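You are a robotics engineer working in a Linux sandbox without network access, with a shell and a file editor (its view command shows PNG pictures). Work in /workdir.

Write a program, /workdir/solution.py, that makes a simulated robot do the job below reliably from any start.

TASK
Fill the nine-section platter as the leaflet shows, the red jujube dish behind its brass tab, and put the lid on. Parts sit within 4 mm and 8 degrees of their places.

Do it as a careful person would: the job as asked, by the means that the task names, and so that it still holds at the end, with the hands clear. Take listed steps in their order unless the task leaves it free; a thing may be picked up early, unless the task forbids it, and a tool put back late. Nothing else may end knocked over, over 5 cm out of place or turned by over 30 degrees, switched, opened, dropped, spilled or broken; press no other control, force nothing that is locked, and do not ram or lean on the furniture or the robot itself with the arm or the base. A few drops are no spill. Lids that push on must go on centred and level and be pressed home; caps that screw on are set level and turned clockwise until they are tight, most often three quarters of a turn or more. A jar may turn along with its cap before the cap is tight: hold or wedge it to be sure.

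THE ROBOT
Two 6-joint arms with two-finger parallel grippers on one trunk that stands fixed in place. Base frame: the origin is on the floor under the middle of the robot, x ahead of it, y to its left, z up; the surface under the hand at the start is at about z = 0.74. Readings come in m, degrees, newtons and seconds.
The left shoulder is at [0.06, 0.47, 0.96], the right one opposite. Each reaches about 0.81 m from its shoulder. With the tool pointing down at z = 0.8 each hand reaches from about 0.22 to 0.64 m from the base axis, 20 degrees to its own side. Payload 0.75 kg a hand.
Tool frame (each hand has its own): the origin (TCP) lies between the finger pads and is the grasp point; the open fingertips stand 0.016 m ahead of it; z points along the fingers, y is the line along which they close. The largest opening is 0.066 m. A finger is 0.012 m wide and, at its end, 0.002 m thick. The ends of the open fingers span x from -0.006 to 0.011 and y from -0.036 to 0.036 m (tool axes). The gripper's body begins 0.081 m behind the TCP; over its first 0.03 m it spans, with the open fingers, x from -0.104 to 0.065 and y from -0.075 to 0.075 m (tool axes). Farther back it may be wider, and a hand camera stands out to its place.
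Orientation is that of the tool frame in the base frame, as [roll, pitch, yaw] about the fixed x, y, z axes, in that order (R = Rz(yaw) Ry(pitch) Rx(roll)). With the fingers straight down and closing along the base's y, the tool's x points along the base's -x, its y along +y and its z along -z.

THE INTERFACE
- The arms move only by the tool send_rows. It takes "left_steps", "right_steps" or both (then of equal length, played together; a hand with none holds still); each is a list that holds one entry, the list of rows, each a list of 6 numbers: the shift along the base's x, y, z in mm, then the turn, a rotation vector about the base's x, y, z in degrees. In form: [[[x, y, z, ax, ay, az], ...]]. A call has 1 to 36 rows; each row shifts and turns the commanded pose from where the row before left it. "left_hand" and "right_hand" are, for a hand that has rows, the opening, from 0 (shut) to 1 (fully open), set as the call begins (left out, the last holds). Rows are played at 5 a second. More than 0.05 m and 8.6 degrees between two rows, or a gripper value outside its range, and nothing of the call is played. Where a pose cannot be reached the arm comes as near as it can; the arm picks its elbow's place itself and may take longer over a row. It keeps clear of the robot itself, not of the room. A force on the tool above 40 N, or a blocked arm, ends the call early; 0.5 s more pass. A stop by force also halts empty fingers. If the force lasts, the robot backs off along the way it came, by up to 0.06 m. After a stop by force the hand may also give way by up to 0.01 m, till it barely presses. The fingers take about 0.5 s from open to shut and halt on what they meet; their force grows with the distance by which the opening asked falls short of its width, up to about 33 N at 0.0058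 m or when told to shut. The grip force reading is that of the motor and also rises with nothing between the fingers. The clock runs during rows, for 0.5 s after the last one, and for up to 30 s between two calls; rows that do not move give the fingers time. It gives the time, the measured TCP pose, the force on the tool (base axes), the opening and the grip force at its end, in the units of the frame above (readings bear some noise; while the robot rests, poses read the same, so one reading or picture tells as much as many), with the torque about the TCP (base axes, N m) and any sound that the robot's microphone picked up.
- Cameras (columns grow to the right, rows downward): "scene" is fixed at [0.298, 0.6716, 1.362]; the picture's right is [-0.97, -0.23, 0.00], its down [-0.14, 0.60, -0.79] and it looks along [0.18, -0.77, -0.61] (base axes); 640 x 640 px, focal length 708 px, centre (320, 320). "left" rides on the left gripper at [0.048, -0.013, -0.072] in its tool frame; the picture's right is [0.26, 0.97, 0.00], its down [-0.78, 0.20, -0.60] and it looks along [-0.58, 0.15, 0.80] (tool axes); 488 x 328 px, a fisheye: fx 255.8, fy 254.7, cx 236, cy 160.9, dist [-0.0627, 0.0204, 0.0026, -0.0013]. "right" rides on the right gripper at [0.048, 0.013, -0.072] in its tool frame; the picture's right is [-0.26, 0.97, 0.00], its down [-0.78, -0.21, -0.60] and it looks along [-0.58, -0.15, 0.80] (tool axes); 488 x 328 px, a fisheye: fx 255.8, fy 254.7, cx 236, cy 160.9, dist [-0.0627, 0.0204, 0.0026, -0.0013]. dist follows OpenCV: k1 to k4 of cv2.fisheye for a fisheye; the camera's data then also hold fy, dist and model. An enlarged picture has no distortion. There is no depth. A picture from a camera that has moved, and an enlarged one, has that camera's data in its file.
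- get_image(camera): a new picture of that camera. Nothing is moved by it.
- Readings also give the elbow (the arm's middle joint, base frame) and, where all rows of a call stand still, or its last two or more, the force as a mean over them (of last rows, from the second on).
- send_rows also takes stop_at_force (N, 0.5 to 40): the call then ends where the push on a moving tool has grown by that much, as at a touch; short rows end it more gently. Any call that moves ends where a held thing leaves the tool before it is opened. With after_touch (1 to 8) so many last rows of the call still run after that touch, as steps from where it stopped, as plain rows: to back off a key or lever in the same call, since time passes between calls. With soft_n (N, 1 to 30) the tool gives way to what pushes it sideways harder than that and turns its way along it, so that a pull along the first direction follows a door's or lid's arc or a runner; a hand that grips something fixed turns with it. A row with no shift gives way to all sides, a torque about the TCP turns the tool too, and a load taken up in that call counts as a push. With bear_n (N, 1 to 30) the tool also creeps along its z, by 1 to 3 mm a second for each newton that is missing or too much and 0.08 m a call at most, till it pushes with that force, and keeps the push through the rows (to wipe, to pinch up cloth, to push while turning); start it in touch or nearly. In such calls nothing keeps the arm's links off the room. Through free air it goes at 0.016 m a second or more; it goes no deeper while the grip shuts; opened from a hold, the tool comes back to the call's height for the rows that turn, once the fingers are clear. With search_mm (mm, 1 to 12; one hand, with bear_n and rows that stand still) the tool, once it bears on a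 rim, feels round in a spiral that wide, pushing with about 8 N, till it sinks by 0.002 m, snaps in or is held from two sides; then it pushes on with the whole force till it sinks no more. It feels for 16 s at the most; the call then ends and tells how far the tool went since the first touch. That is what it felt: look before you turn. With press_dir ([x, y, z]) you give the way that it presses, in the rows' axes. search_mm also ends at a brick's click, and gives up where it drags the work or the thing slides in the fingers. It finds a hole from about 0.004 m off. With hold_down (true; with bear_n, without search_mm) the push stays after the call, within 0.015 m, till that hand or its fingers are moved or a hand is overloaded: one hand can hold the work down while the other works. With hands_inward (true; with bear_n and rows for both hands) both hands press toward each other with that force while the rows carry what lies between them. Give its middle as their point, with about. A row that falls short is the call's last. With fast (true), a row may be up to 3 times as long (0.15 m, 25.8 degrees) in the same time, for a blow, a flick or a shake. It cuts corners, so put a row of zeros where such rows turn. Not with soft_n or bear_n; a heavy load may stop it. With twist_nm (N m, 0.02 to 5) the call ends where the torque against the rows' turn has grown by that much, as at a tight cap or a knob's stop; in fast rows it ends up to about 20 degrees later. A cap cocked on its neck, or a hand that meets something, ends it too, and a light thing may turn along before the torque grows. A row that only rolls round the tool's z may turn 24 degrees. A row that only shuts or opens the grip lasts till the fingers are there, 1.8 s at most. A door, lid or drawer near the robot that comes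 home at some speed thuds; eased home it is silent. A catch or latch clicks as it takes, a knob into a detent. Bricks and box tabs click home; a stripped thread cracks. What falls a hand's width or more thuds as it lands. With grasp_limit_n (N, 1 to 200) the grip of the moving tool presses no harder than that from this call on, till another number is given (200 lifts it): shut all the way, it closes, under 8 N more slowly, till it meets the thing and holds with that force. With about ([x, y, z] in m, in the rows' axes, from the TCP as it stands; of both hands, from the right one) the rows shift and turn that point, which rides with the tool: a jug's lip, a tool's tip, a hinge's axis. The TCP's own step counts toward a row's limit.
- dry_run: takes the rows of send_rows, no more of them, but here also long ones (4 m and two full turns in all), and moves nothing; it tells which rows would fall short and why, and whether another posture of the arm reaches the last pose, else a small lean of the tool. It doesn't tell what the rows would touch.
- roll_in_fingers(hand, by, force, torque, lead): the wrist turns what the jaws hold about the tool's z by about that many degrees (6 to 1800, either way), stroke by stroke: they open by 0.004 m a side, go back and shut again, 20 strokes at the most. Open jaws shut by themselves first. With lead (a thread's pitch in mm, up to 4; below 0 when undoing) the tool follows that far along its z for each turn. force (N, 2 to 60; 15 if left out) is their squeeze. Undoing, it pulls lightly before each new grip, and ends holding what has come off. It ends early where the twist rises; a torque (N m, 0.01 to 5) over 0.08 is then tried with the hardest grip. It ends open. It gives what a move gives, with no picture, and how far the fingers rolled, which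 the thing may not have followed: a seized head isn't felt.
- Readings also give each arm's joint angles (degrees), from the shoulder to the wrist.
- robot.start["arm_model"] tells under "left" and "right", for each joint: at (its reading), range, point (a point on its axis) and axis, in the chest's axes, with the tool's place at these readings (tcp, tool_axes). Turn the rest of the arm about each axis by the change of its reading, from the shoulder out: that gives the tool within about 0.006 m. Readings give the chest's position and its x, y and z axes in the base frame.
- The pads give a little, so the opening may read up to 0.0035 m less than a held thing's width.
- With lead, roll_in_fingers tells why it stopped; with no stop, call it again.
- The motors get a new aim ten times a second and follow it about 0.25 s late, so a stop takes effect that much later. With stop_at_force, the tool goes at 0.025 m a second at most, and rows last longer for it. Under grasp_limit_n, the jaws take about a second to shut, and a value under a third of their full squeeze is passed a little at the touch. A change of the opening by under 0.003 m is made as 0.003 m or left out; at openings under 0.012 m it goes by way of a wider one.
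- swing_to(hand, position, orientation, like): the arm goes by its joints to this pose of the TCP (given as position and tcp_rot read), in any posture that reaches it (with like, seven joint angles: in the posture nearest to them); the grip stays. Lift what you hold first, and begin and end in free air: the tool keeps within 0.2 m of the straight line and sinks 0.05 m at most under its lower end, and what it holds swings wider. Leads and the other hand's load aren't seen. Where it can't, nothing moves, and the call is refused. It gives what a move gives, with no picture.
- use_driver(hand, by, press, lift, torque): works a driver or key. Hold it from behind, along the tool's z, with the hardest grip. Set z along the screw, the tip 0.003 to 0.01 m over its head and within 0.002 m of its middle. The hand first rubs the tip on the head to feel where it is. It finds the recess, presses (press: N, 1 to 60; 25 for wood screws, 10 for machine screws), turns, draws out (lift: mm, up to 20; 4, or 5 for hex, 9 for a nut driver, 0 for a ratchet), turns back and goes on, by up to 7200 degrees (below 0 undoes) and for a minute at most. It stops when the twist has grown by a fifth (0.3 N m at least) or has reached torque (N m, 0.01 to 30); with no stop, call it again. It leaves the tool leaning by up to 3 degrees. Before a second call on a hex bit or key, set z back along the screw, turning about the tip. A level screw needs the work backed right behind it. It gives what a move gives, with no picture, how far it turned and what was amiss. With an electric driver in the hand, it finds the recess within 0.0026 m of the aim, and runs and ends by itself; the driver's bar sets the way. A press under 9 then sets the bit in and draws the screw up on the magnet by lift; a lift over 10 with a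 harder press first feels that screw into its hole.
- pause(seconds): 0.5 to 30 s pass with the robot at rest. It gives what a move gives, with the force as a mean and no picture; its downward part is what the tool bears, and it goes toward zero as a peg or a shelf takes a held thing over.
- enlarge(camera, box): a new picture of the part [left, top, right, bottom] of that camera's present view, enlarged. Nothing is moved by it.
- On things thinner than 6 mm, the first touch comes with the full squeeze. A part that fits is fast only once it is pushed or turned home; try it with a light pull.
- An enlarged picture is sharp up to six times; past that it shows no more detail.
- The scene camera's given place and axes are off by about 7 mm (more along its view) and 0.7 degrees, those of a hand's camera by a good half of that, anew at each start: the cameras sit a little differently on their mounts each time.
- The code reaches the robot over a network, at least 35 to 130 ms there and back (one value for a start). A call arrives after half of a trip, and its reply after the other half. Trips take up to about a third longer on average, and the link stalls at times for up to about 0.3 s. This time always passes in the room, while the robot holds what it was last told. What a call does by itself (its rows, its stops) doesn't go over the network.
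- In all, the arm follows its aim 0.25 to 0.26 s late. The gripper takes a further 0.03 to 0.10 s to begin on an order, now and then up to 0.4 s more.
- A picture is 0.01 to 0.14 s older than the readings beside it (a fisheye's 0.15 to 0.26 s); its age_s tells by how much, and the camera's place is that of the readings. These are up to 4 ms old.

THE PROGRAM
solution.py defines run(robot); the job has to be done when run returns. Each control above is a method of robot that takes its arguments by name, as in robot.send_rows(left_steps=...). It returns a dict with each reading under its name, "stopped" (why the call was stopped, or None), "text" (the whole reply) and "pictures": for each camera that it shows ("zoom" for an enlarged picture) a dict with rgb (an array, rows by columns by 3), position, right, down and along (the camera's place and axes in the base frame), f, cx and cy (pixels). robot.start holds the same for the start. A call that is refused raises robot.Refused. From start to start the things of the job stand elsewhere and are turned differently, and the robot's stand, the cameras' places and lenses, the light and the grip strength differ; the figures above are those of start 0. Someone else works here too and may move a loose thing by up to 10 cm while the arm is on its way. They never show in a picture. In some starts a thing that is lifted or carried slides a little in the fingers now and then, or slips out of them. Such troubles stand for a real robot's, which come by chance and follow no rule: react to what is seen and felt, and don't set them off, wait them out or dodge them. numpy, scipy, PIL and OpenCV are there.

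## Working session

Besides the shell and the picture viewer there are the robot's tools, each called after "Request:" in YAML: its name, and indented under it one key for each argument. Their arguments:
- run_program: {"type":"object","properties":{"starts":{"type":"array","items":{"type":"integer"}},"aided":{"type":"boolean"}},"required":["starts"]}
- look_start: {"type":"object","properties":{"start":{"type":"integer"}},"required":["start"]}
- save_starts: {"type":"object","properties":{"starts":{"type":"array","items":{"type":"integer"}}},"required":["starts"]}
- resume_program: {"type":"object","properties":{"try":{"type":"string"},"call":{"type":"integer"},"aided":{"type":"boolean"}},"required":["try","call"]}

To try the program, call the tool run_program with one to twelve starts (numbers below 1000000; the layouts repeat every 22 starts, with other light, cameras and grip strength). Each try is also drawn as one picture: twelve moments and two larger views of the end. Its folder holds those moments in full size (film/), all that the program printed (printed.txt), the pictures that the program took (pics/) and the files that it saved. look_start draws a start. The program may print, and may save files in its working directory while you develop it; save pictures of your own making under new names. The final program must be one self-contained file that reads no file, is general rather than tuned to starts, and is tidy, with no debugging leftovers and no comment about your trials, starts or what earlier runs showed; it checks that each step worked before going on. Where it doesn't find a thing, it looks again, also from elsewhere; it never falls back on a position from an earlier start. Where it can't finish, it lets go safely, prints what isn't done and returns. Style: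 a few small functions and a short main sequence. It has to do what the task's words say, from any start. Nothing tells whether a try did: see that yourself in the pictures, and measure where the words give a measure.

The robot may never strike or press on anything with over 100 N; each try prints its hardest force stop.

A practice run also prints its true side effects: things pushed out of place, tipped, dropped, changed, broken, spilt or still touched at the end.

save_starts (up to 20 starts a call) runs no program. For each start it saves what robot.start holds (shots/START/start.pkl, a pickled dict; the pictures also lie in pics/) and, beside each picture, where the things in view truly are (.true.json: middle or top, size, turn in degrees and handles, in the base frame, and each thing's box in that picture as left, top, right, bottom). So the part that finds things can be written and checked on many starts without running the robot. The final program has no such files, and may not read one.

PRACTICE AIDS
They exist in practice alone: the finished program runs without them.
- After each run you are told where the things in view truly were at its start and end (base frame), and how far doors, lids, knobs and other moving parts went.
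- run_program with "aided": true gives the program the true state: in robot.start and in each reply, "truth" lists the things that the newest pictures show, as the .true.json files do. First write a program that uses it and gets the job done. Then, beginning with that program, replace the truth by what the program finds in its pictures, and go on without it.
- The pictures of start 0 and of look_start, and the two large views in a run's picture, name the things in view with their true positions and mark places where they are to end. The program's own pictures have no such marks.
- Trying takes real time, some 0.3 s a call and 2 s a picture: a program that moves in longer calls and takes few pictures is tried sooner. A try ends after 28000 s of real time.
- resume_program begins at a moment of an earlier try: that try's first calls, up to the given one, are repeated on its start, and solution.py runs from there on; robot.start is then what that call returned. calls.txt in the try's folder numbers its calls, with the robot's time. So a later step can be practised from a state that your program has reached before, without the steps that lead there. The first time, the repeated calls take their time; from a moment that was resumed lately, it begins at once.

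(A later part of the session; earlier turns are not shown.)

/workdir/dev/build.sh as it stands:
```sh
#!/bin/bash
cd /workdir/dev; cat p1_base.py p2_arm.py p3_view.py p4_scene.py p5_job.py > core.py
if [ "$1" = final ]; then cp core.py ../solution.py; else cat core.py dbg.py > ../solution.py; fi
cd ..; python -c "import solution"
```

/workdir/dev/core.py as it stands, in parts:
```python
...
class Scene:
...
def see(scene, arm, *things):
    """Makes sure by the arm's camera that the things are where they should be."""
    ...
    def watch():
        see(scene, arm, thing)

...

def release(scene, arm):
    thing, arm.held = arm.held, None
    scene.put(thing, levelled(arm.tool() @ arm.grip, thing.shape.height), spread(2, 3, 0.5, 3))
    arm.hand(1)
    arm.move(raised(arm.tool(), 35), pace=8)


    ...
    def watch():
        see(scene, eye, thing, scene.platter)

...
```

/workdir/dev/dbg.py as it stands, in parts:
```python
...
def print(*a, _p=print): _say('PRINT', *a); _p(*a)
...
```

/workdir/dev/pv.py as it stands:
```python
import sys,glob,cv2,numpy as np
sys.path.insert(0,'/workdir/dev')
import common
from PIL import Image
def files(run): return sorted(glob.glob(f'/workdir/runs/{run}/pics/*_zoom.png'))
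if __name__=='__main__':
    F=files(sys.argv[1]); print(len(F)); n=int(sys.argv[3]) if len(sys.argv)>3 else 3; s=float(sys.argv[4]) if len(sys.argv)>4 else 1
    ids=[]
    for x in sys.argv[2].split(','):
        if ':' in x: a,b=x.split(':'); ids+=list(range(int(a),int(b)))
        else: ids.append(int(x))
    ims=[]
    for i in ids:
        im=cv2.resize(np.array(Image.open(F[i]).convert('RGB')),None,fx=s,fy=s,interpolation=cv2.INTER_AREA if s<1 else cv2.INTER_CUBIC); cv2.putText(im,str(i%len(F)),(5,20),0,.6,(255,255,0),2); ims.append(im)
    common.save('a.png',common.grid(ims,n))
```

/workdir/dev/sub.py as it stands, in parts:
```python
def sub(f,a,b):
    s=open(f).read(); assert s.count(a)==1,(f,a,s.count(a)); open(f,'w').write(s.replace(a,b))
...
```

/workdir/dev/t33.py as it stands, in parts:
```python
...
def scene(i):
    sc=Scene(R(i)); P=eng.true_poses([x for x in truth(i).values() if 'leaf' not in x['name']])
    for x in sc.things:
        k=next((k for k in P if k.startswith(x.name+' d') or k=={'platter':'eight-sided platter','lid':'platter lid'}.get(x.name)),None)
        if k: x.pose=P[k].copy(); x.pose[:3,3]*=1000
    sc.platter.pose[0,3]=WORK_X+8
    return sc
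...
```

View /workdir/dev/a.png

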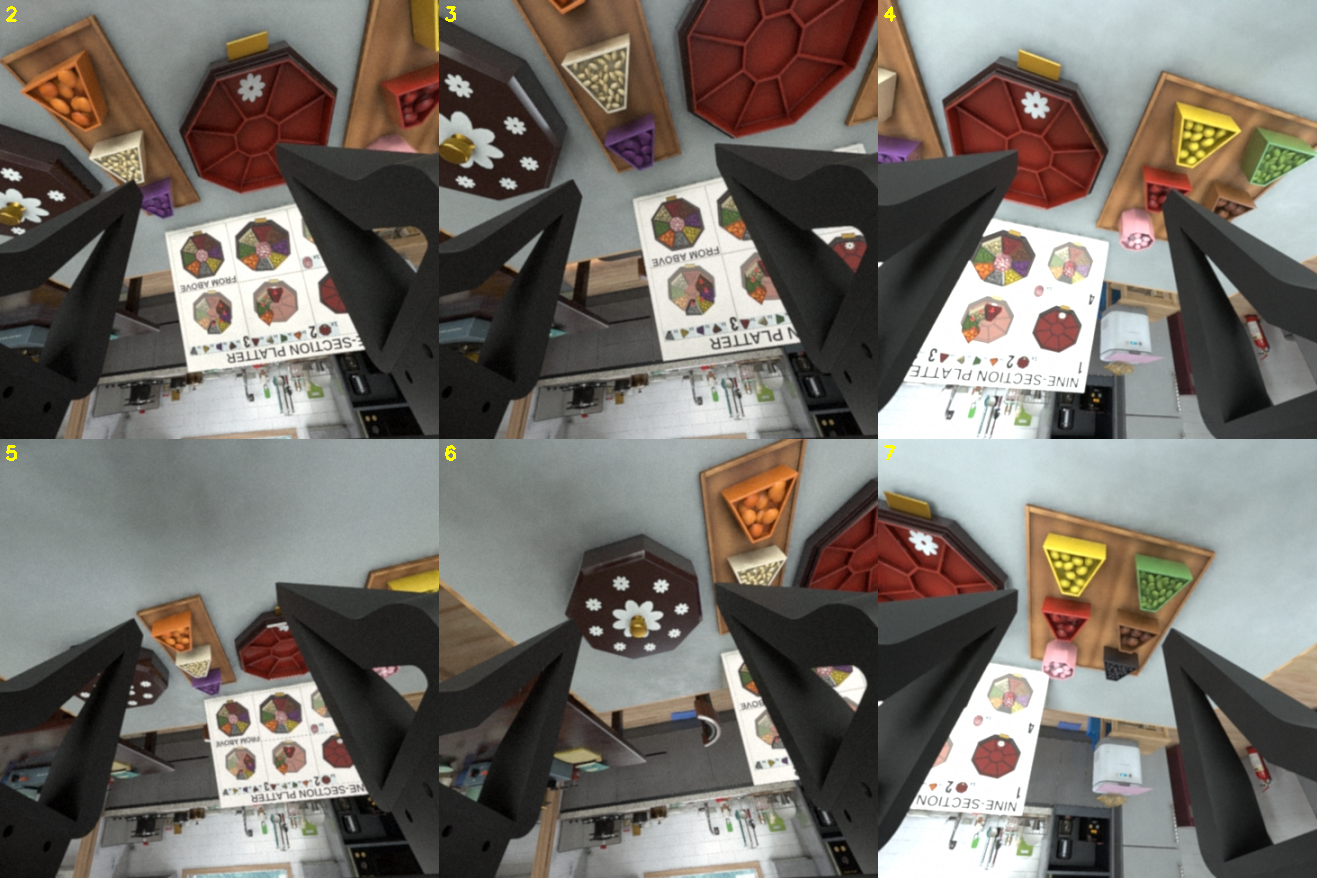

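```bash
cd /workdir/dev; python - <<'EOF'
import glob
for r in ('019_start102','019_start104','019_start108','019_start109'):
    L=[l.split() for l in open(f'/workdir/runs/{r}/calls.txt')]
    t=[float(l[1]) for l in L if l[3]=='enlarge']
    print(r,len(t),[(i,round(t[i+1]-t[i])) for i in range(len(t)-1) if t[i+1]-t[i]>22][:40])
EOF
python pv.py 019_start102 98:118 5 0.6
```

```text
019_start102 156 [(93, 22), (100, 40), (101, 39), (102, 40), (103, 39), (104, 33), (105, 38), (106, 39), (107, 37), (108, 33), (109, 34), (110, 33), (111, 33), (112, 33), (113, 39), (114, 41), (115, 39), (116, 40), (117, 39), (118, 33), (119, 38), (120, 39), (121, 37), (122, 33), (123, 34), (124, 33), (125, 33), (126, 33), (127, 41), (128, 41), (129, 39), (130, 40), (131, 39), (132, 33), (133, 38), (134, 39), (135, 37), (136, 33), (137, 34), (138, 36)]
019_start104 160 []
019_start108 126 [(85, 34), (86, 40), (94, 34), (95, 41), (107, 35), (108, 41), (116, 35), (117, 41)]
019_start109 104 [(16, 22), (33, 39), (34, 38), (35, 34), (47, 40), (48, 38), (49, 34), (60, 22), (61, 32), (62, 34), (63, 34), (77, 34), (80, 22), (89, 38), (90, 25), (91, 30), (97, 24)]
156
```

View /workdir/dev/a.png

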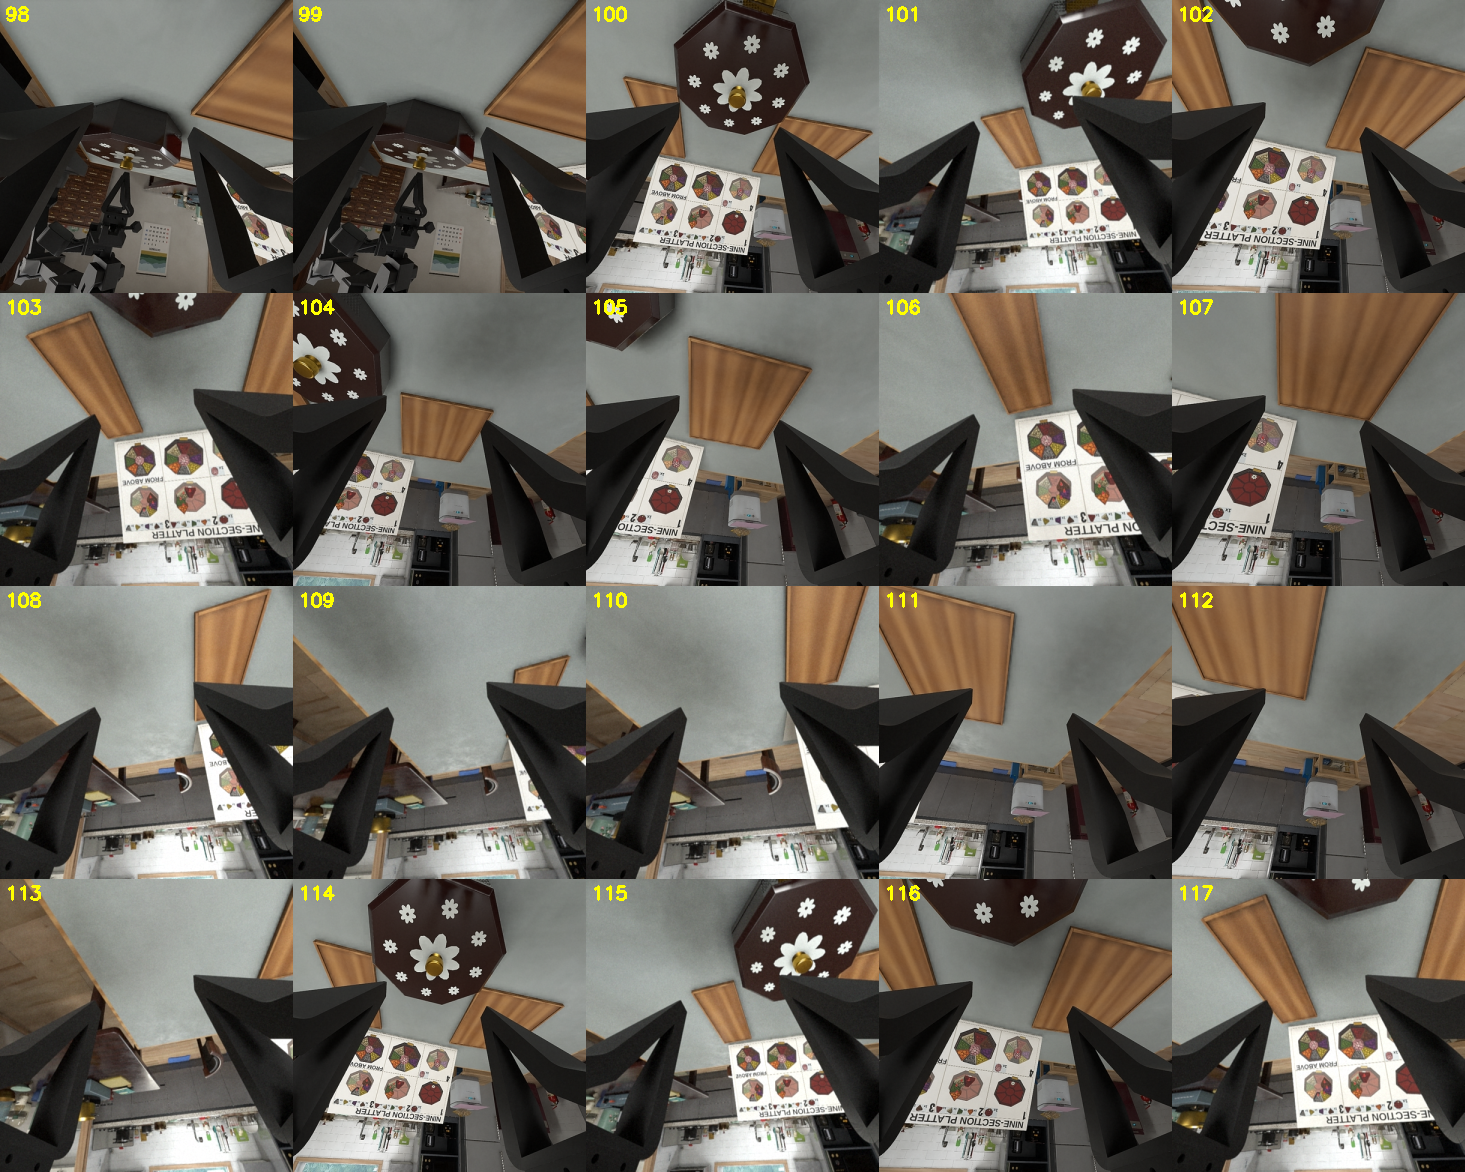

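```bash
cd /workdir/dev; python pv.py 019_start108 80:86,90:95,103:108,112:117 5 0.6
```

```text
126
```

View /workdir/dev/a.png

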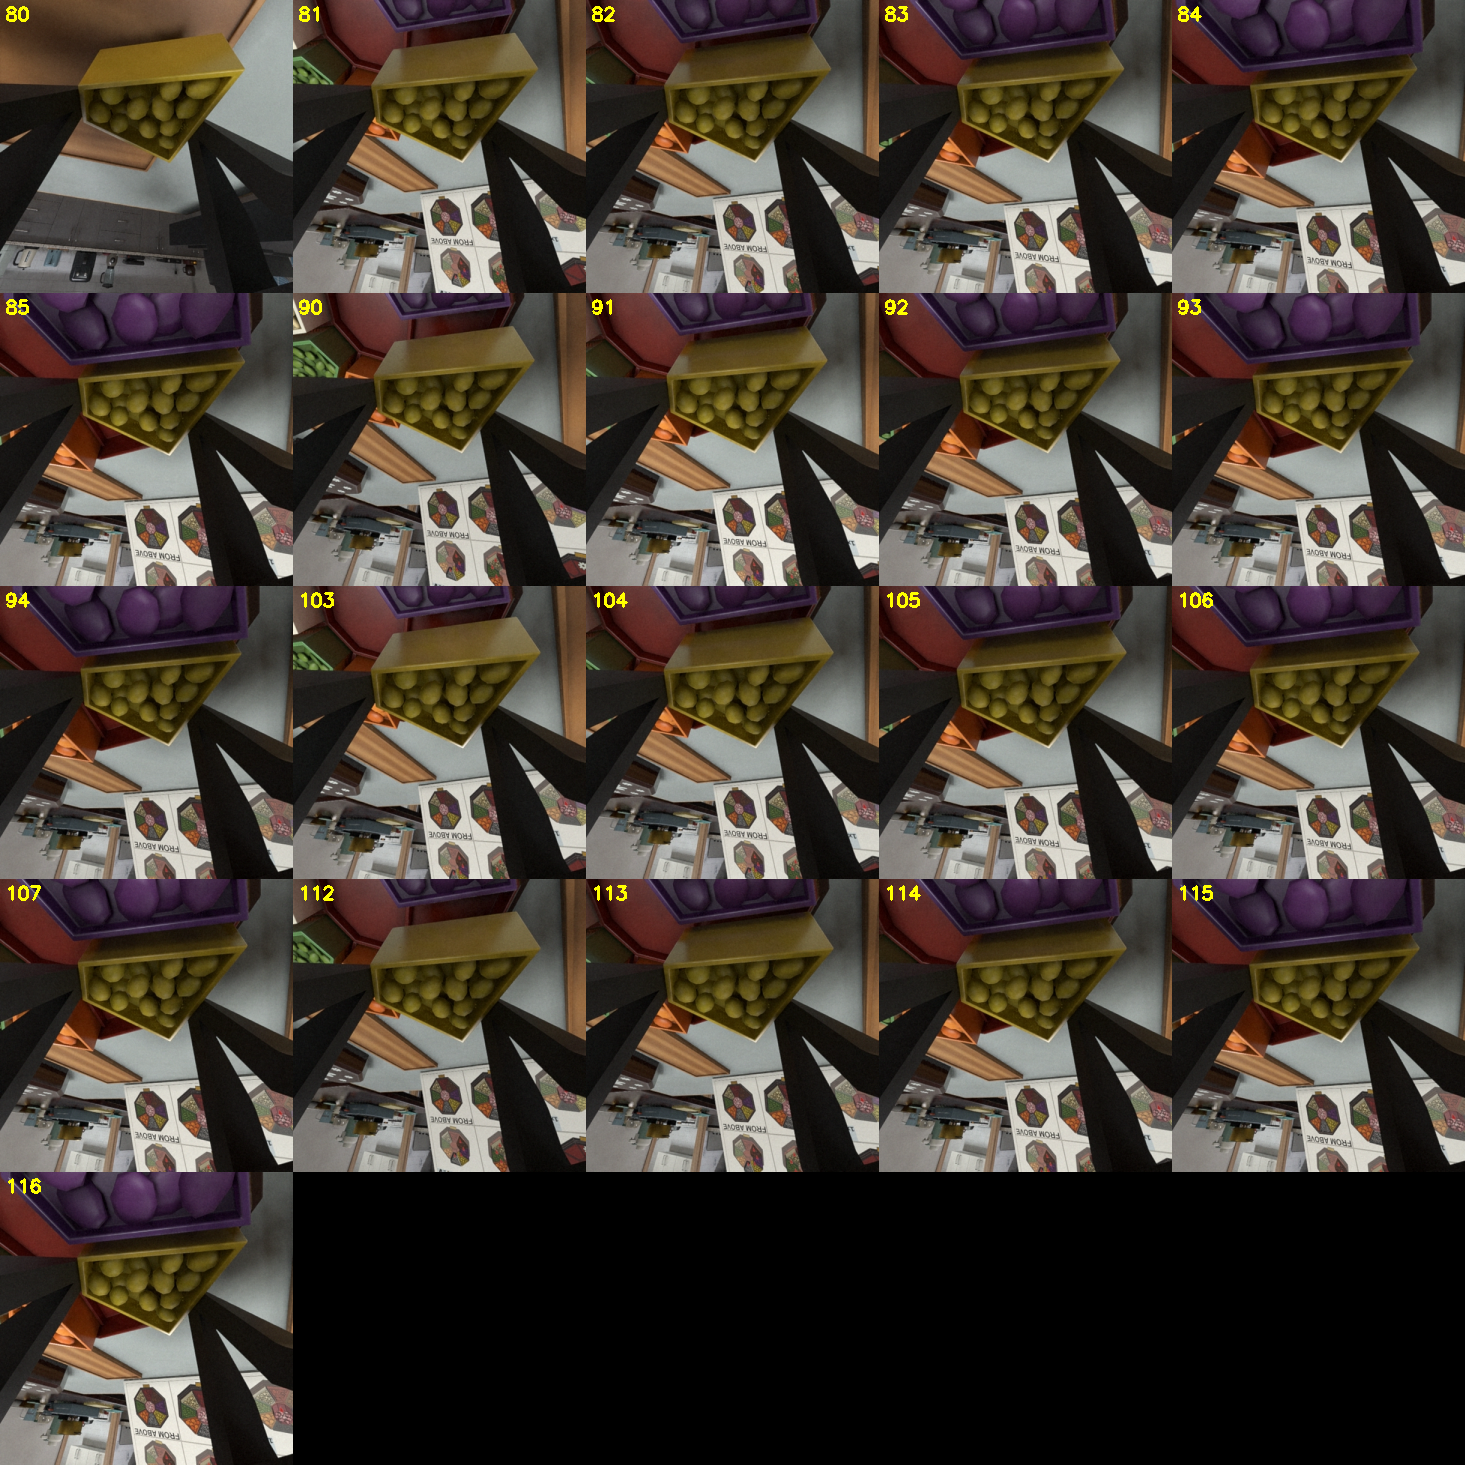

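```bash
cd /workdir/dev; python pv.py 019_start104 88:108 5 0.6; cp a.png b.png; python pv.py 019_start109 12:37 5 0.6
```

```text
160
104
```

View /workdir/dev/b.png

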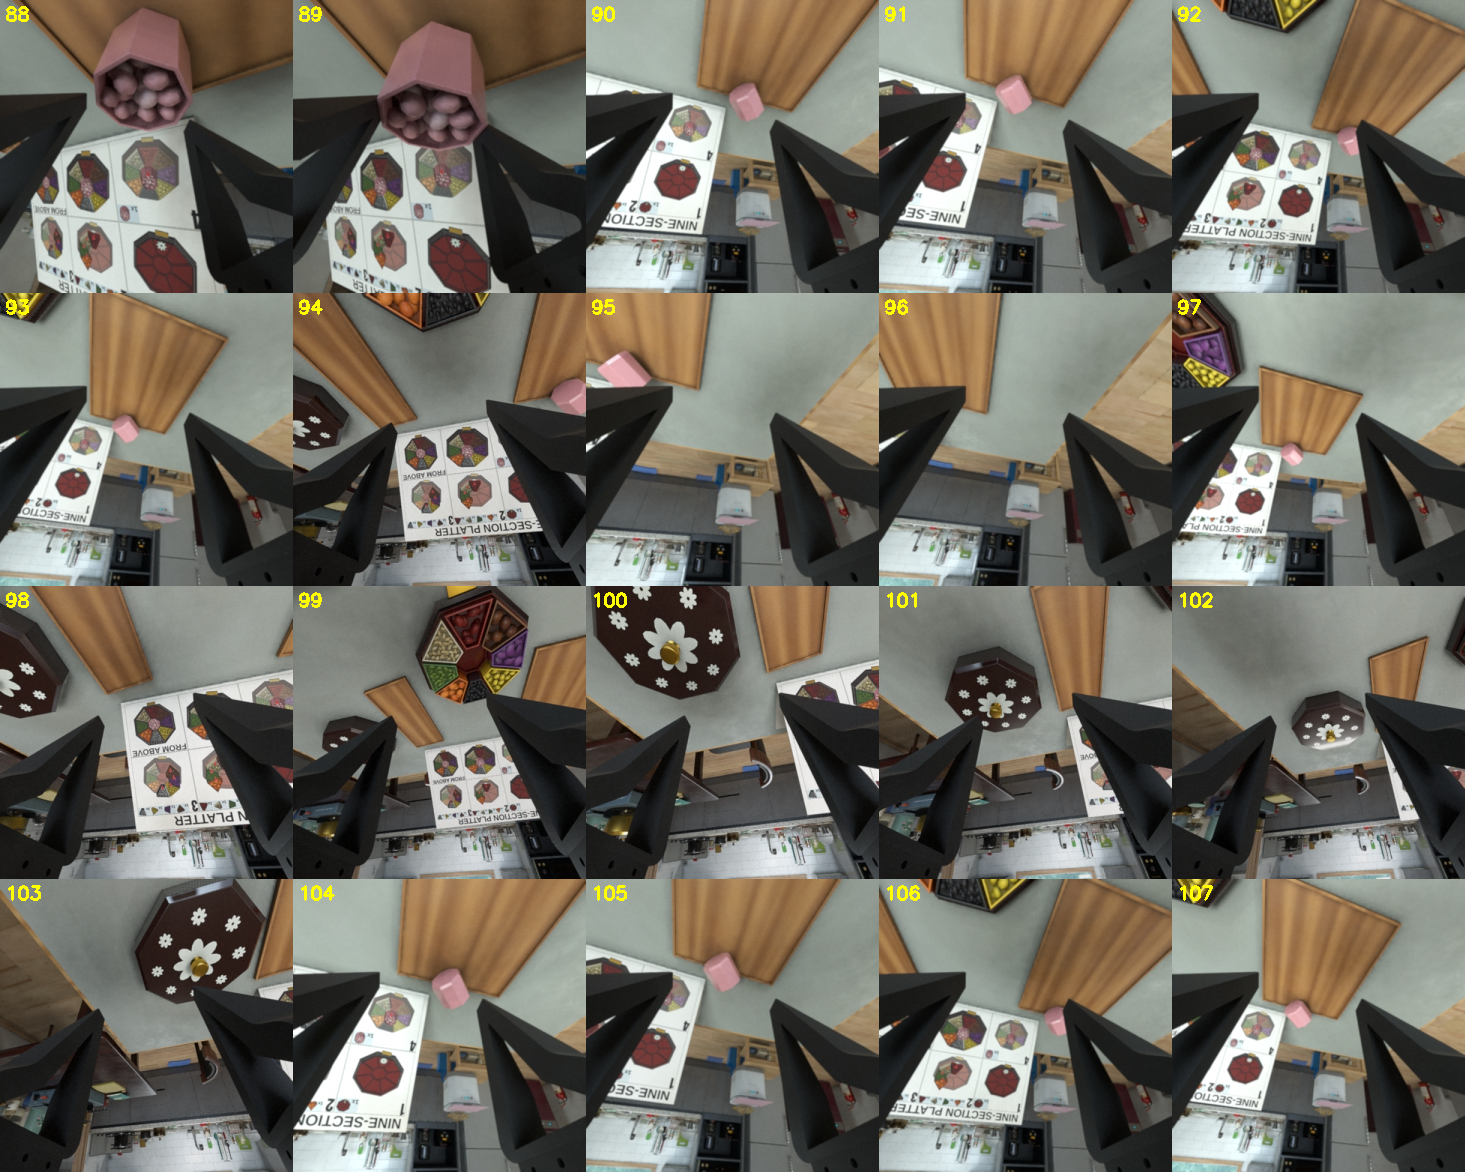

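View /workdir/dev/a.png

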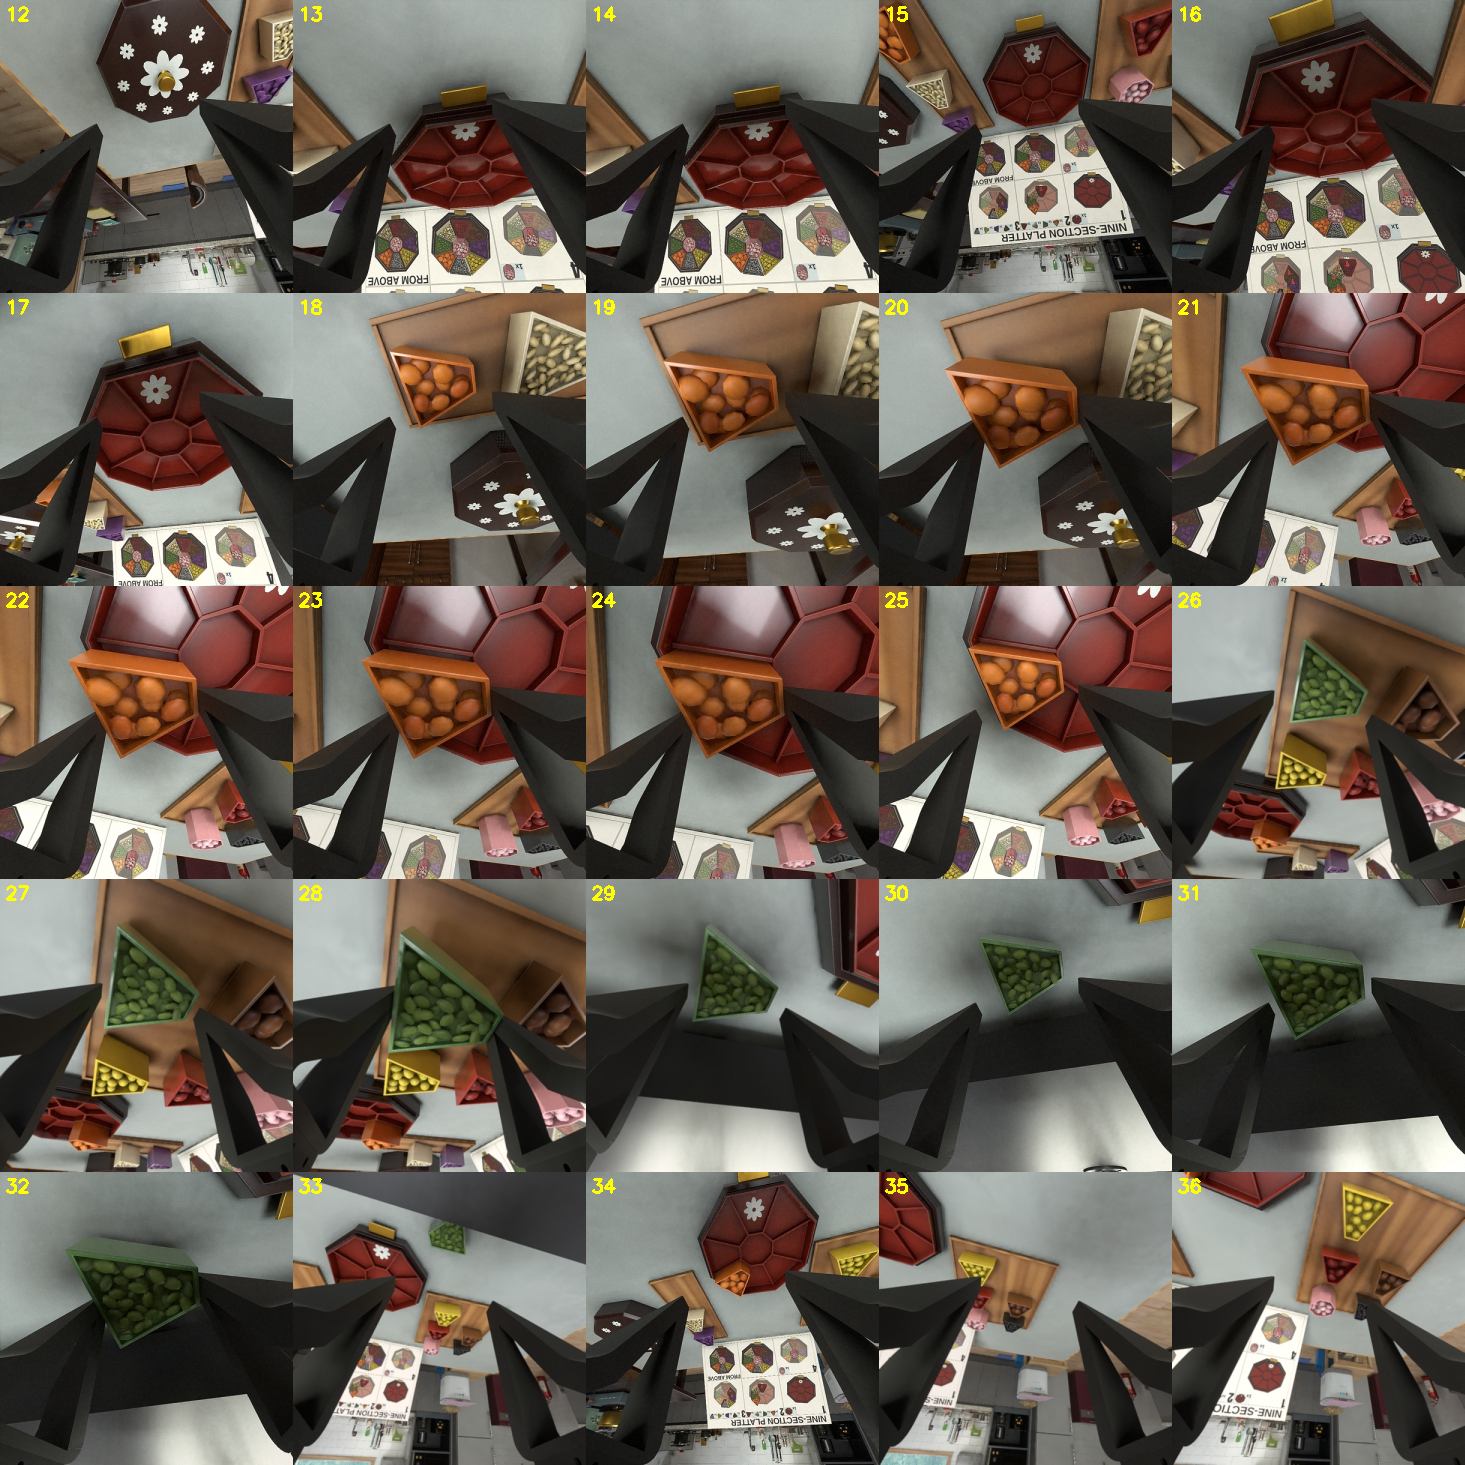

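```bash
cd /workdir/dev; cp core.py core_v19.py; cat sub.py; cat summ.py; python - <<'EOF'
from sub import *
sub('p5_job.py','''            release(scene, arm)
            return watch()''','''            release(scene, arm)
            return see(scene, eye, thing) if thing is scene.lid else watch()''')
EOF
./build.sh
```

```text
def sub(f,a,b):
    s=open(f).read(); assert s.count(a)==1,(f,a,s.count(a)); open(f,'w').write(s.replace(a,b))
def between(f,a,b,new):
    s=open(f).read(); i=s.index(a); j=s.index(b,i) if b else len(s); open(f,'w').write(s[:i]+new+s[j:])
import sys,glob,re,pickle,numpy as np
# compact verdict for each try of a run: true seating errors from the last truth that showed each part
W=["jujube","pine nut","pumpkin seed","persimmon","black bean","ginkgo","sweet potato","chestnut"]
for d in sorted(glob.glob(f'/workdir/runs/{sys.argv[1]}_start*'),key=lambda d:int(d.split('start')[1].split('_')[0])):
    L=open(d+'/log.txt').read().split('\n'); s,C,sh=pickle.load(open(d+'/log.pkl','rb')); last={}
    for k,kw,o in C:
        t={x['name']:x for x in o.get('truth',[])} if k=='enlarge' else {}
        if 'eight-sided platter' in t:
            p=t['eight-sided platter']; a=np.radians(p['yaw']-90); c=1000*np.array(p['centre'][:2])-8*np.array([np.cos(a),np.sin(a)])
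            for n,x in t.items():
                n=n.replace(' dish','')
                if n in W: b=a+np.radians(45*W.index(n)); e=1000*np.array(x['centre'][:2])-c-63.3*np.array([np.cos(b),np.sin(b)]); z=769
                elif n in('rice sweet','platter lid'): e=1000*np.array(x['centre'][:2])-c; z=777 if n[0]=='r' else 801
                else: continue
                last[n]=(np.linalg.norm(e),1000*x['centre'][2]-z,x['tilt'])
    bad={n[:9]:np.round(v).tolist() for n,v in last.items() if v[0]>3.5 or abs(v[1])>1.5 or v[2]>1}
    F=max(np.linalg.norm(o[k]) for _,_,o in C for k in('left_force','right_force') if k in o)
    ev=[re.sub(r' +',' ',l)[:95] for l in L if re.search('PRINT T|PRINT G|PRINT W|STOP|SOUND|REACH|EXC',l)]
    print(d.split('/')[-1],'calls',len(C),'reseat',sum('seated False' in l for l in L),f'F{F:.0f}',('truth %d BAD %s'%(len(last),bad) if bad else 'truth %d ok'%len(last)) if last else '')
    for e in ev[:int(sys.argv[2]) if len(sys.argv)>2 else 6]: print('   ',e)
```

Request:
run_program:
  starts: [102,105,108,109]
  aided: true

```text
start 102: the program ran to its end; ended at 758 s after 345 calls; force stops 0; side effects: none; picture: runs/020_start102/film.png
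truly, at the start (base frame, m): eight-sided platter middle [0.568, 0.007, 0.757], turned -91.0 degrees; jujube dish middle [0.585, 0.204, 0.767], turned -84.0 degrees; pine nut dish middle [0.579, -0.175, 0.767], turned -93.0 degrees; pumpkin seed dish middle [0.486, 0.309, 0.767], turned -85.0 degrees; persimmon dish middle [0.485, -0.176, 0.767], turned -86.0 degrees; black bean dish middle [0.674, 0.318, 0.767], turned -91.0 degrees; ginkgo dish middle [0.491, 0.199, 0.767], turned -85.0 degrees; sweet potato dish middle [0.673, -0.174, 0.767], turned -86.0 degrees; chestnut dish middle [0.58, 0.314, 0.767], turned -91.0 degrees; rice sweet dish middle [0.679, 0.208, 0.775], turned -85.0 degrees; platter lid middle [0.599, -0.369, 0.779], turned -86.0 degrees; slim dish tray middle [0.579, -0.175, 0.745], turned -89.0 degrees; wide dish tray middle [0.583, 0.259, 0.745], turned -87.0 degrees
truly, at the end (base frame, m): eight-sided platter middle [0.571, 0.008, 0.757], turned -90.0 degrees; jujube dish middle [0.516, 0.008, 0.769], turned -90.0 degrees; persimmon dish middle [0.623, -0.037, 0.769], turned 45.0 degrees; black bean dish middle [0.641, 0.007, 0.769], turned 90.0 degrees; ginkgo dish middle [0.623, 0.052, 0.769], turned 135.0 degrees; chestnut dish middle [0.533, 0.052, 0.769], turned -135.0 degrees; rice sweet dish middle [0.578, 0.008, 0.777], turned 180.0 degrees; platter lid middle [0.58, 0.008, 0.801], turned 90.0 degrees; wide dish tray middle [0.583, 0.259, 0.745], turned -87.0 degrees; slim dish tray middle [0.579, -0.175, 0.745], turned -89.0 degrees
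calls 345 pics 104 cpu 128

start 105: the program ran to its end; ended at 867 s after 381 calls; force stops 0; side effects: none; picture: runs/020_start105/film.png
truly, at the start (base frame, m): eight-sided platter middle [0.575, 0.001, 0.757], turned -91.0 degrees; jujube dish middle [0.58, 0.201, 0.767], turned -85.0 degrees; pine nut dish middle [0.559, -0.187, 0.767], turned -90.0 degrees; pumpkin seed dish middle [0.481, 0.307, 0.767], turned -86.0 degrees; persimmon dish middle [0.465, -0.193, 0.767], turned -83.0 degrees; black bean dish middle [0.669, 0.315, 0.767], turned -92.0 degrees; ginkgo dish middle [0.486, 0.197, 0.767], turned -86.0 degrees; sweet potato dish middle [0.652, -0.181, 0.767], turned -83.0 degrees; chestnut dish middle [0.575, 0.311, 0.767], turned -92.0 degrees; rice sweet dish middle [0.674, 0.205, 0.775], turned -86.0 degrees; platter lid middle [0.57, -0.377, 0.779], turned -89.0 degrees
truly, at the end (base frame, m): eight-sided platter middle [0.645, 0.012, 0.757], turned -92.0 degrees; jujube dish middle [0.589, 0.013, 0.769], turned -92.0 degrees; pumpkin seed dish middle [0.65, -0.052, 0.769], turned -3.0 degrees; black bean dish middle [0.716, 0.009, 0.769], turned 88.0 degrees; chestnut dish middle [0.609, 0.058, 0.769], turned -137.0 degrees; rice sweet dish middle [0.653, 0.012, 0.777], turned 178.0 degrees; platter lid middle [0.655, 0.011, 0.801], turned -47.0 degrees; wide dish tray middle [0.577, 0.256, 0.745], turned -88.0 degrees; slim dish tray middle [0.559, -0.187, 0.745], turned -86.0 degrees
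Trying again: the platter is not where it should be.
Trying again: the right arm stopped: stopped in row 9 (right hand): the held thing left the tool; the commanded pose is now the measured one.
calls 381 pics 115 cpu 188

start 108: the program ran to its end; ended at 993 s after 378 calls; force stops 0; side effects: none; picture: runs/020_start108/film.png
truly, at the start (base frame, m): eight-sided platter middle [0.51, -0.09, 0.757], turned -90.0 degrees; jujube dish middle [0.533, 0.108, 0.767], turned -84.0 degrees; pine nut dish middle [0.537, -0.275, 0.767], turned -97.0 degrees; pumpkin seed dish middle [0.433, 0.213, 0.767], turned -85.0 degrees; persimmon dish middle [0.443, -0.271, 0.767], turned -90.0 degrees; black bean dish middle [0.621, 0.223, 0.767], turned -91.0 degrees; ginkgo dish middle [0.439, 0.103, 0.767], turned -85.0 degrees; sweet potato dish middle [0.631, -0.279, 0.767], turned -90.0 degrees; chestnut dish middle [0.527, 0.218, 0.767], turned -91.0 degrees; rice sweet dish middle [0.627, 0.113, 0.775], turned -85.0 degrees; platter lid middle [0.519, -0.47, 0.779], turned -97.0 degrees; slim dish tray middle [0.537, -0.275, 0.745], turned -93.0 degrees; wide dish tray middle [0.53, 0.163, 0.745], turned -87.0 degrees
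truly, at the end (base frame, m): eight-sided platter middle [0.349, -0.089, 0.757], turned -90.0 degrees; jujube dish middle [0.294, -0.09, 0.769], turned -90.0 degrees; pine nut dish middle [0.312, -0.133, 0.769], turned -45.0 degrees; pumpkin seed dish middle [0.356, -0.152, 0.769], turned 0.0 degrees; persimmon dish middle [0.403, -0.133, 0.769], turned 45.0 degrees; black bean dish middle [0.621, 0.223, 0.767], turned -91.0 degrees; ginkgo dish middle [0.443, 0.107, 0.767], turned -87.0 degrees; sweet potato dish middle [0.358, -0.025, 0.769], turned 180.0 degrees; chestnut dish middle [0.313, -0.043, 0.769], turned -135.0 degrees; rice sweet dish middle [0.627, 0.113, 0.775], turned -85.0 degrees; platter lid middle [0.519, -0.47, 0.779], turned -97.0 degrees; slim dish tray middle [0.537, -0.275, 0.745], turned -93.0 degrees; wide dish tray middle [0.53, 0.163, 0.745], turned -87.0 degrees
Trying again: the platter is not where it should be.
Trying again: the platter is not where it should be.
Trying again: the platter is not where it should be.
Trying again: the platter is not where it should be.
Given up: the platter is not where it should be. Not in place: lid, rice sweet, ginkgo, black bean.
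calls 378 pics 114 cpu 252

start 109: the program ran to its end; ended at 912 s after 401 calls; force stops 0; side effects: none; picture: runs/020_start109/film.png
truly, at the start (base frame, m): eight-sided platter middle [0.522, -0.084, 0.757], turned -89.0 degrees; jujube dish middle [0.525, 0.11, 0.767], turned -87.0 degrees; pine nut dish middle [0.526, -0.269, 0.767], turned -93.0 degrees; pumpkin seed dish middle [0.431, 0.22, 0.767], turned -88.0 degrees; persimmon dish middle [0.432, -0.271, 0.767], turned -86.0 degrees; black bean dish middle [0.619, 0.22, 0.767], turned -94.0 degrees; ginkgo dish middle [0.431, 0.11, 0.767], turned -88.0 degrees; sweet potato dish middle [0.62, -0.267, 0.767], turned -86.0 degrees; chestnut dish middle [0.525, 0.22, 0.767], turned -94.0 degrees; rice sweet dish middle [0.619, 0.11, 0.775], turned -88.0 degrees; platter lid middle [0.524, -0.465, 0.779], turned -94.0 degrees; wide dish tray middle [0.525, 0.165, 0.745], turned -90.0 degrees; slim dish tray middle [0.526, -0.269, 0.745], turned -89.0 degrees
truly, at the end (base frame, m): eight-sided platter middle [0.528, -0.086, 0.757], turned -89.0 degrees; jujube dish middle [0.472, -0.088, 0.769], turned -89.0 degrees; pine nut dish middle [0.491, -0.131, 0.769], turned -44.0 degrees; pumpkin seed dish middle [0.537, -0.15, 0.769], turned 1.0 degrees; persimmon dish middle [0.582, -0.13, 0.769], turned 46.0 degrees; black bean dish middle [0.599, -0.084, 0.769], turned 91.0 degrees; ginkgo dish middle [0.58, -0.04, 0.769], turned 136.0 degrees; chestnut dish middle [0.49, -0.041, 0.769], turned -134.0 degrees; rice sweet dish middle [0.535, -0.086, 0.777], turned -89.0 degrees; platter lid middle [0.537, -0.086, 0.801], turned 91.0 degrees; slim dish tray middle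 [0.525, -0.269, 0.745], turned -89.0 degrees; wide dish tray middle [0.525, 0.165, 0.745], turned -90.0 degrees
Trying again: the ginkgo is not where it should be.
Trying again: the left arm stopped: stopped in row 6 (left hand): the held thing left the tool; the commanded pose is now the measured one.
Trying again: the left arm stopped: stopped in row 7 (left hand): the held thing left the tool; the commanded pose is now the measured one.
Trying again: the left arm stopped: stopped in row 7 (left hand): the held thing left the tool; the commanded pose is now the measured one.
calls 401 pics 126 cpu 158
```

```bash
cd /workdir/runs; grep -n -m1 -A14 'PLAN ginkgo' 020_start108/log.txt | cut -c1-170 | grep -v move; grep -A60 -m1 'PICKED ginkgo' 020_start108/log.txt | grep -v move | head -9 | cut -c1-200; echo ---105; grep -v -e move -e hand 020_start105/log.txt | head -24 | cut -c1-220; echo ---109; grep -v -e move -e ' hand' 020_start109/log.txt | head -32 | cut -c1-200; echo ---102; grep -v -e move 020_start102/log.txt | tail -18 | cut -c1-200
```

```text
253:[202 p66] PLAN ginkgo left at [437.5 106.4 747. ] turn -90 lean 17 seat tilt0
257-[207 p67] look left gink:1.00/62 EX:1.00/64-0,t0 | gink err[-2.3  2.5  0.1]0
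259-[209 p68] look left gink:0.99/68 EX:0.99/69+0,t0 | gink err[-2.6  2.   0.2]0
261-[211 p68]   hand 0 w58.2 32.8
263-[213 p69] look left EX:0.99/63-0,t0 | gink err[-3.3  0.6  0.1]1
264-[213 p69] PICKED ginkgo grip [-0.1 -0.7 -1.6 -0.3 -0.1 -0. ]
267-[216 p70] look left plat:0.97/74 EX:0.99/63+1,t0 | plat err[-1.7  1.5  0.3]0 gink err[-2.5  1.1  1.4]0
[213 p69] PICKED ginkgo grip [-0.1 -0.7 -1.6 -0.3 -0.1 -0. ]
[216 p70] look left plat:0.97/74 EX:0.99/63+1,t0 | plat err[-1.7  1.5  0.3]0 gink err[-2.5  1.1  1.4]0
[218 p71] look left plat:0.98/77 EX:1.00/63+0,t0 | plat err[-1.7  1.4  0.3]0 gink err[-2.3  1.7  0.9]1 TILT1
[220 p72] look left plat:1.00/76 EX:0.99/52+0,t0 | plat err[-1.6  1.6  0.3]0 gink err[-2.2  1.   0.2]1 TILT1
[222 p73] look left lid:0.85/11 EX:1.00/54+0,t0 | gink err[-1.6  1.7 -0.2]1 TILT1
[223 p74] look left lid:0.89/11 EX:1.00/53+0,t1 | gink err[-1.5  1.8  0.4]1 TILT1
[224 p74]   hand 1 w65.9 0.1
[226 p74]   hand 0 w58.2 33.1
[229 p74]   hand 1 w65.9 0.1
---105
[7 p2] look right  |
[7 p2] discover !plat:0.91/76 missing 11
[9 p3] look right  |
[9 p3] discover plat:0.94/76 missing 10
[9 p3] discover missing 10
[9 p3] discover missing 10
[9 p3] discover juju:0.98/19 pine:1.00/10 missing 8
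[12 p4] look left plat:0.90/70 !pine:0.00/-inf | plat err[ 7.3 -9.4 -0. ]-1
[12 p4] discover missing 8
[12 p4] discover rice:0.93/8 missing 7
[12 p4] discover juju:0.98/18 pump:1.00/15 missing 5
[15 p5] look right  |
[15 p5] discover missing 5
[15 p5] discover juju:1.00/8 missing 4
[17 p6] look right pine:1.00/8 pers:0.98/17 |
[17 p6] discover lid:0.98/38 missing 3
[17 p6] discover missing 3
[20 p7] look left plat:0.92/46 gink:1.00/15 pump:1.00/13 | plat err[ 8.2 -8.  -0. ]0
[20 p7] discover juju:1.00/7 blac:1.00/9 ches:1.00/8 missing 0
[20 p7] SURVEY plat[589.   -1.4 740. ] lid[ 576.4 -379.4  740. ] rice[682.8 204.8 747.6] pine[ 563.3 -190.   750.3] swee[ 659.2 -185.4  746.5] gink[491.3 197.3 747.1] pump[487.8 308.1 745.9] pers[ 470.7 -194.4  747.3] bl
[22 p8] look left !plat:0.27/-74 juju:1.00/7 |
[23 p9] look left !plat:0.26/-80 juju:0.96/8 |
[27 p9] PRINT Trying again: the platter is not where it should be.
[30 p10] look right pine:0.98/17 swee:0.94/5 pers:0.95/19 juju:1.00/8 |
---109
[7 p2] look right  |
[7 p2] discover plat:0.98/138 missing 10
[7 p2] discover missing 10
[7 p2] discover missing 10
[7 p2] discover juju:1.00/21 pine:0.98/23 !pump:0.88/5 missing 8
[9 p3] look right plat:1.00/85 pine:1.00/33 | plat err[-4.2 -3.4 -0. ]0
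[9 p3] discover missing 8
[9 p3] discover missing 8
[9 p3] discover pump:1.00/15 missing 7
[12 p4] look left plat:0.99/109 juju:0.92/12 | plat err[-5.1 -1.6 -0. ]0
[12 p4] discover missing 7
[12 p4] discover rice:0.93/9 missing 6
[12 p4] discover pump:0.93/25 !pers:0.86/10 pers:0.94/20 missing 4
[15 p5] look right plat:1.00/71 gink:1.00/17 | plat err[-3.3 -0.9 -0. ]-0
[15 p5] discover missing 4
[15 p5] discover missing 4
[17 p6] look right plat:0.99/95 pine:1.00/17 swee:1.00/10 | plat err[-3.2 -0.7 -0. ]-0
[17 p6] discover missing 4
[17 p6] discover pers:1.00/24 missing 3
[20 p7] look left plat:0.95/57 !rice:0.00/-inf juju:1.00/13 gink:1.00/26 pump:0.96/17 | plat err[-2.6 -1.  -0. ]-0
[20 p7] discover missing 3
[20 p7] discover blac:1.00/10 ches:1.00/11 missing 1
[23 p8] look right pine:1.00/12 swee:1.00/19 |
[23 p8] discover missing 1
[26 p9] look left rice:1.00/17 juju:1.00/11 blac:0.98/15 ches:0.90/15 |
[26 p9] discover missing 1
[28 p10] look left gink:1.00/11 pump:0.97/10 |
[28 p10] discover missing 1
[31 p11] look right pers:1.00/11 |
[31 p11] discover !lid:0.53/3 !lid:0.52/6 missing 1
[33 p12] look right pine:0.97/17 swee:1.00/15 |
[33 p12] discover lid:1.00/52 missing 0
---102
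[307 p94] PICKED lid grip [ 0.6  0.1 -1.9 -0.1 -0.1  0.1]
[310 p95] look left plat:1.00/56 EX:0.93/42-0,t1 | plat err[-3.6 -3.6  0.3]0 lid err[-4.3 -2.6  0.3]-0 TILT2
[312 p96] look left plat:1.00/56 EX:0.92/41-0,t0 | plat err[-3.2 -4.1  0.3]0 lid err[-3.6 -2.5  0.3]0
[314 p97] look left plat:1.00/41 EX:0.90/37+0,t1 | plat err[-2.8 -4.2  0.3]1 lid err[-3.  -3.  -0.5]-0 TILT1
[319 p98] look left plat:1.00/33 EX:0.92/41+0,t0 | plat err[-2.3 -4.4  0.4]0 lid err[-3.2 -1.3  0.3]-1
[325 p99] look left plat:1.00/30 EX:0.92/44+0,t0 | plat err[-1.9 -4.6  0.4]0 lid err[-2.8 -1.8  0.3]-0
[327 p100] look left plat:1.00/17 EX:0.91/44+0,t1 | plat err[-1.6 -4.8  0.5]0 lid err[-2.2 -1.1  0.3]-0
[327 p100]   seated True [ 0.4 -2.4  0.7 -0.3  0.1  0.2]
[328 p100]   hand 1 w65.5 0.0
[330 p101] look left plat:0.95/10 lid:0.98/41 EX:0.98/41+0,t0 | plat err[-1.5 -5.2  0.6]0 lid err[-2.2 -2.2  1.2]-0
[330 p101] PLACED lid [ 0.7 -2.3  0.4  0.2 -0.1  0.1]
[330 p101]   seated True [ 0.7 -2.3  0.4  0.2 -0.1  0.1]
[333 p102] look left plat:0.93/49 | plat err[-2.5 -4.9  0.6]1
[334 p102]   hand 0.65 w42.9 0.1
[342 p102]   hand 1 w66.1 0.1
[343 p103] look left plat:0.96/94 | plat err[-3.  -3.7  0.6]-0
[343 p103] SLID 571.6063259063675 [576.1   4.3 740.6]
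[345 p103] PRINT calls 345 pics 104 cpu 128
```

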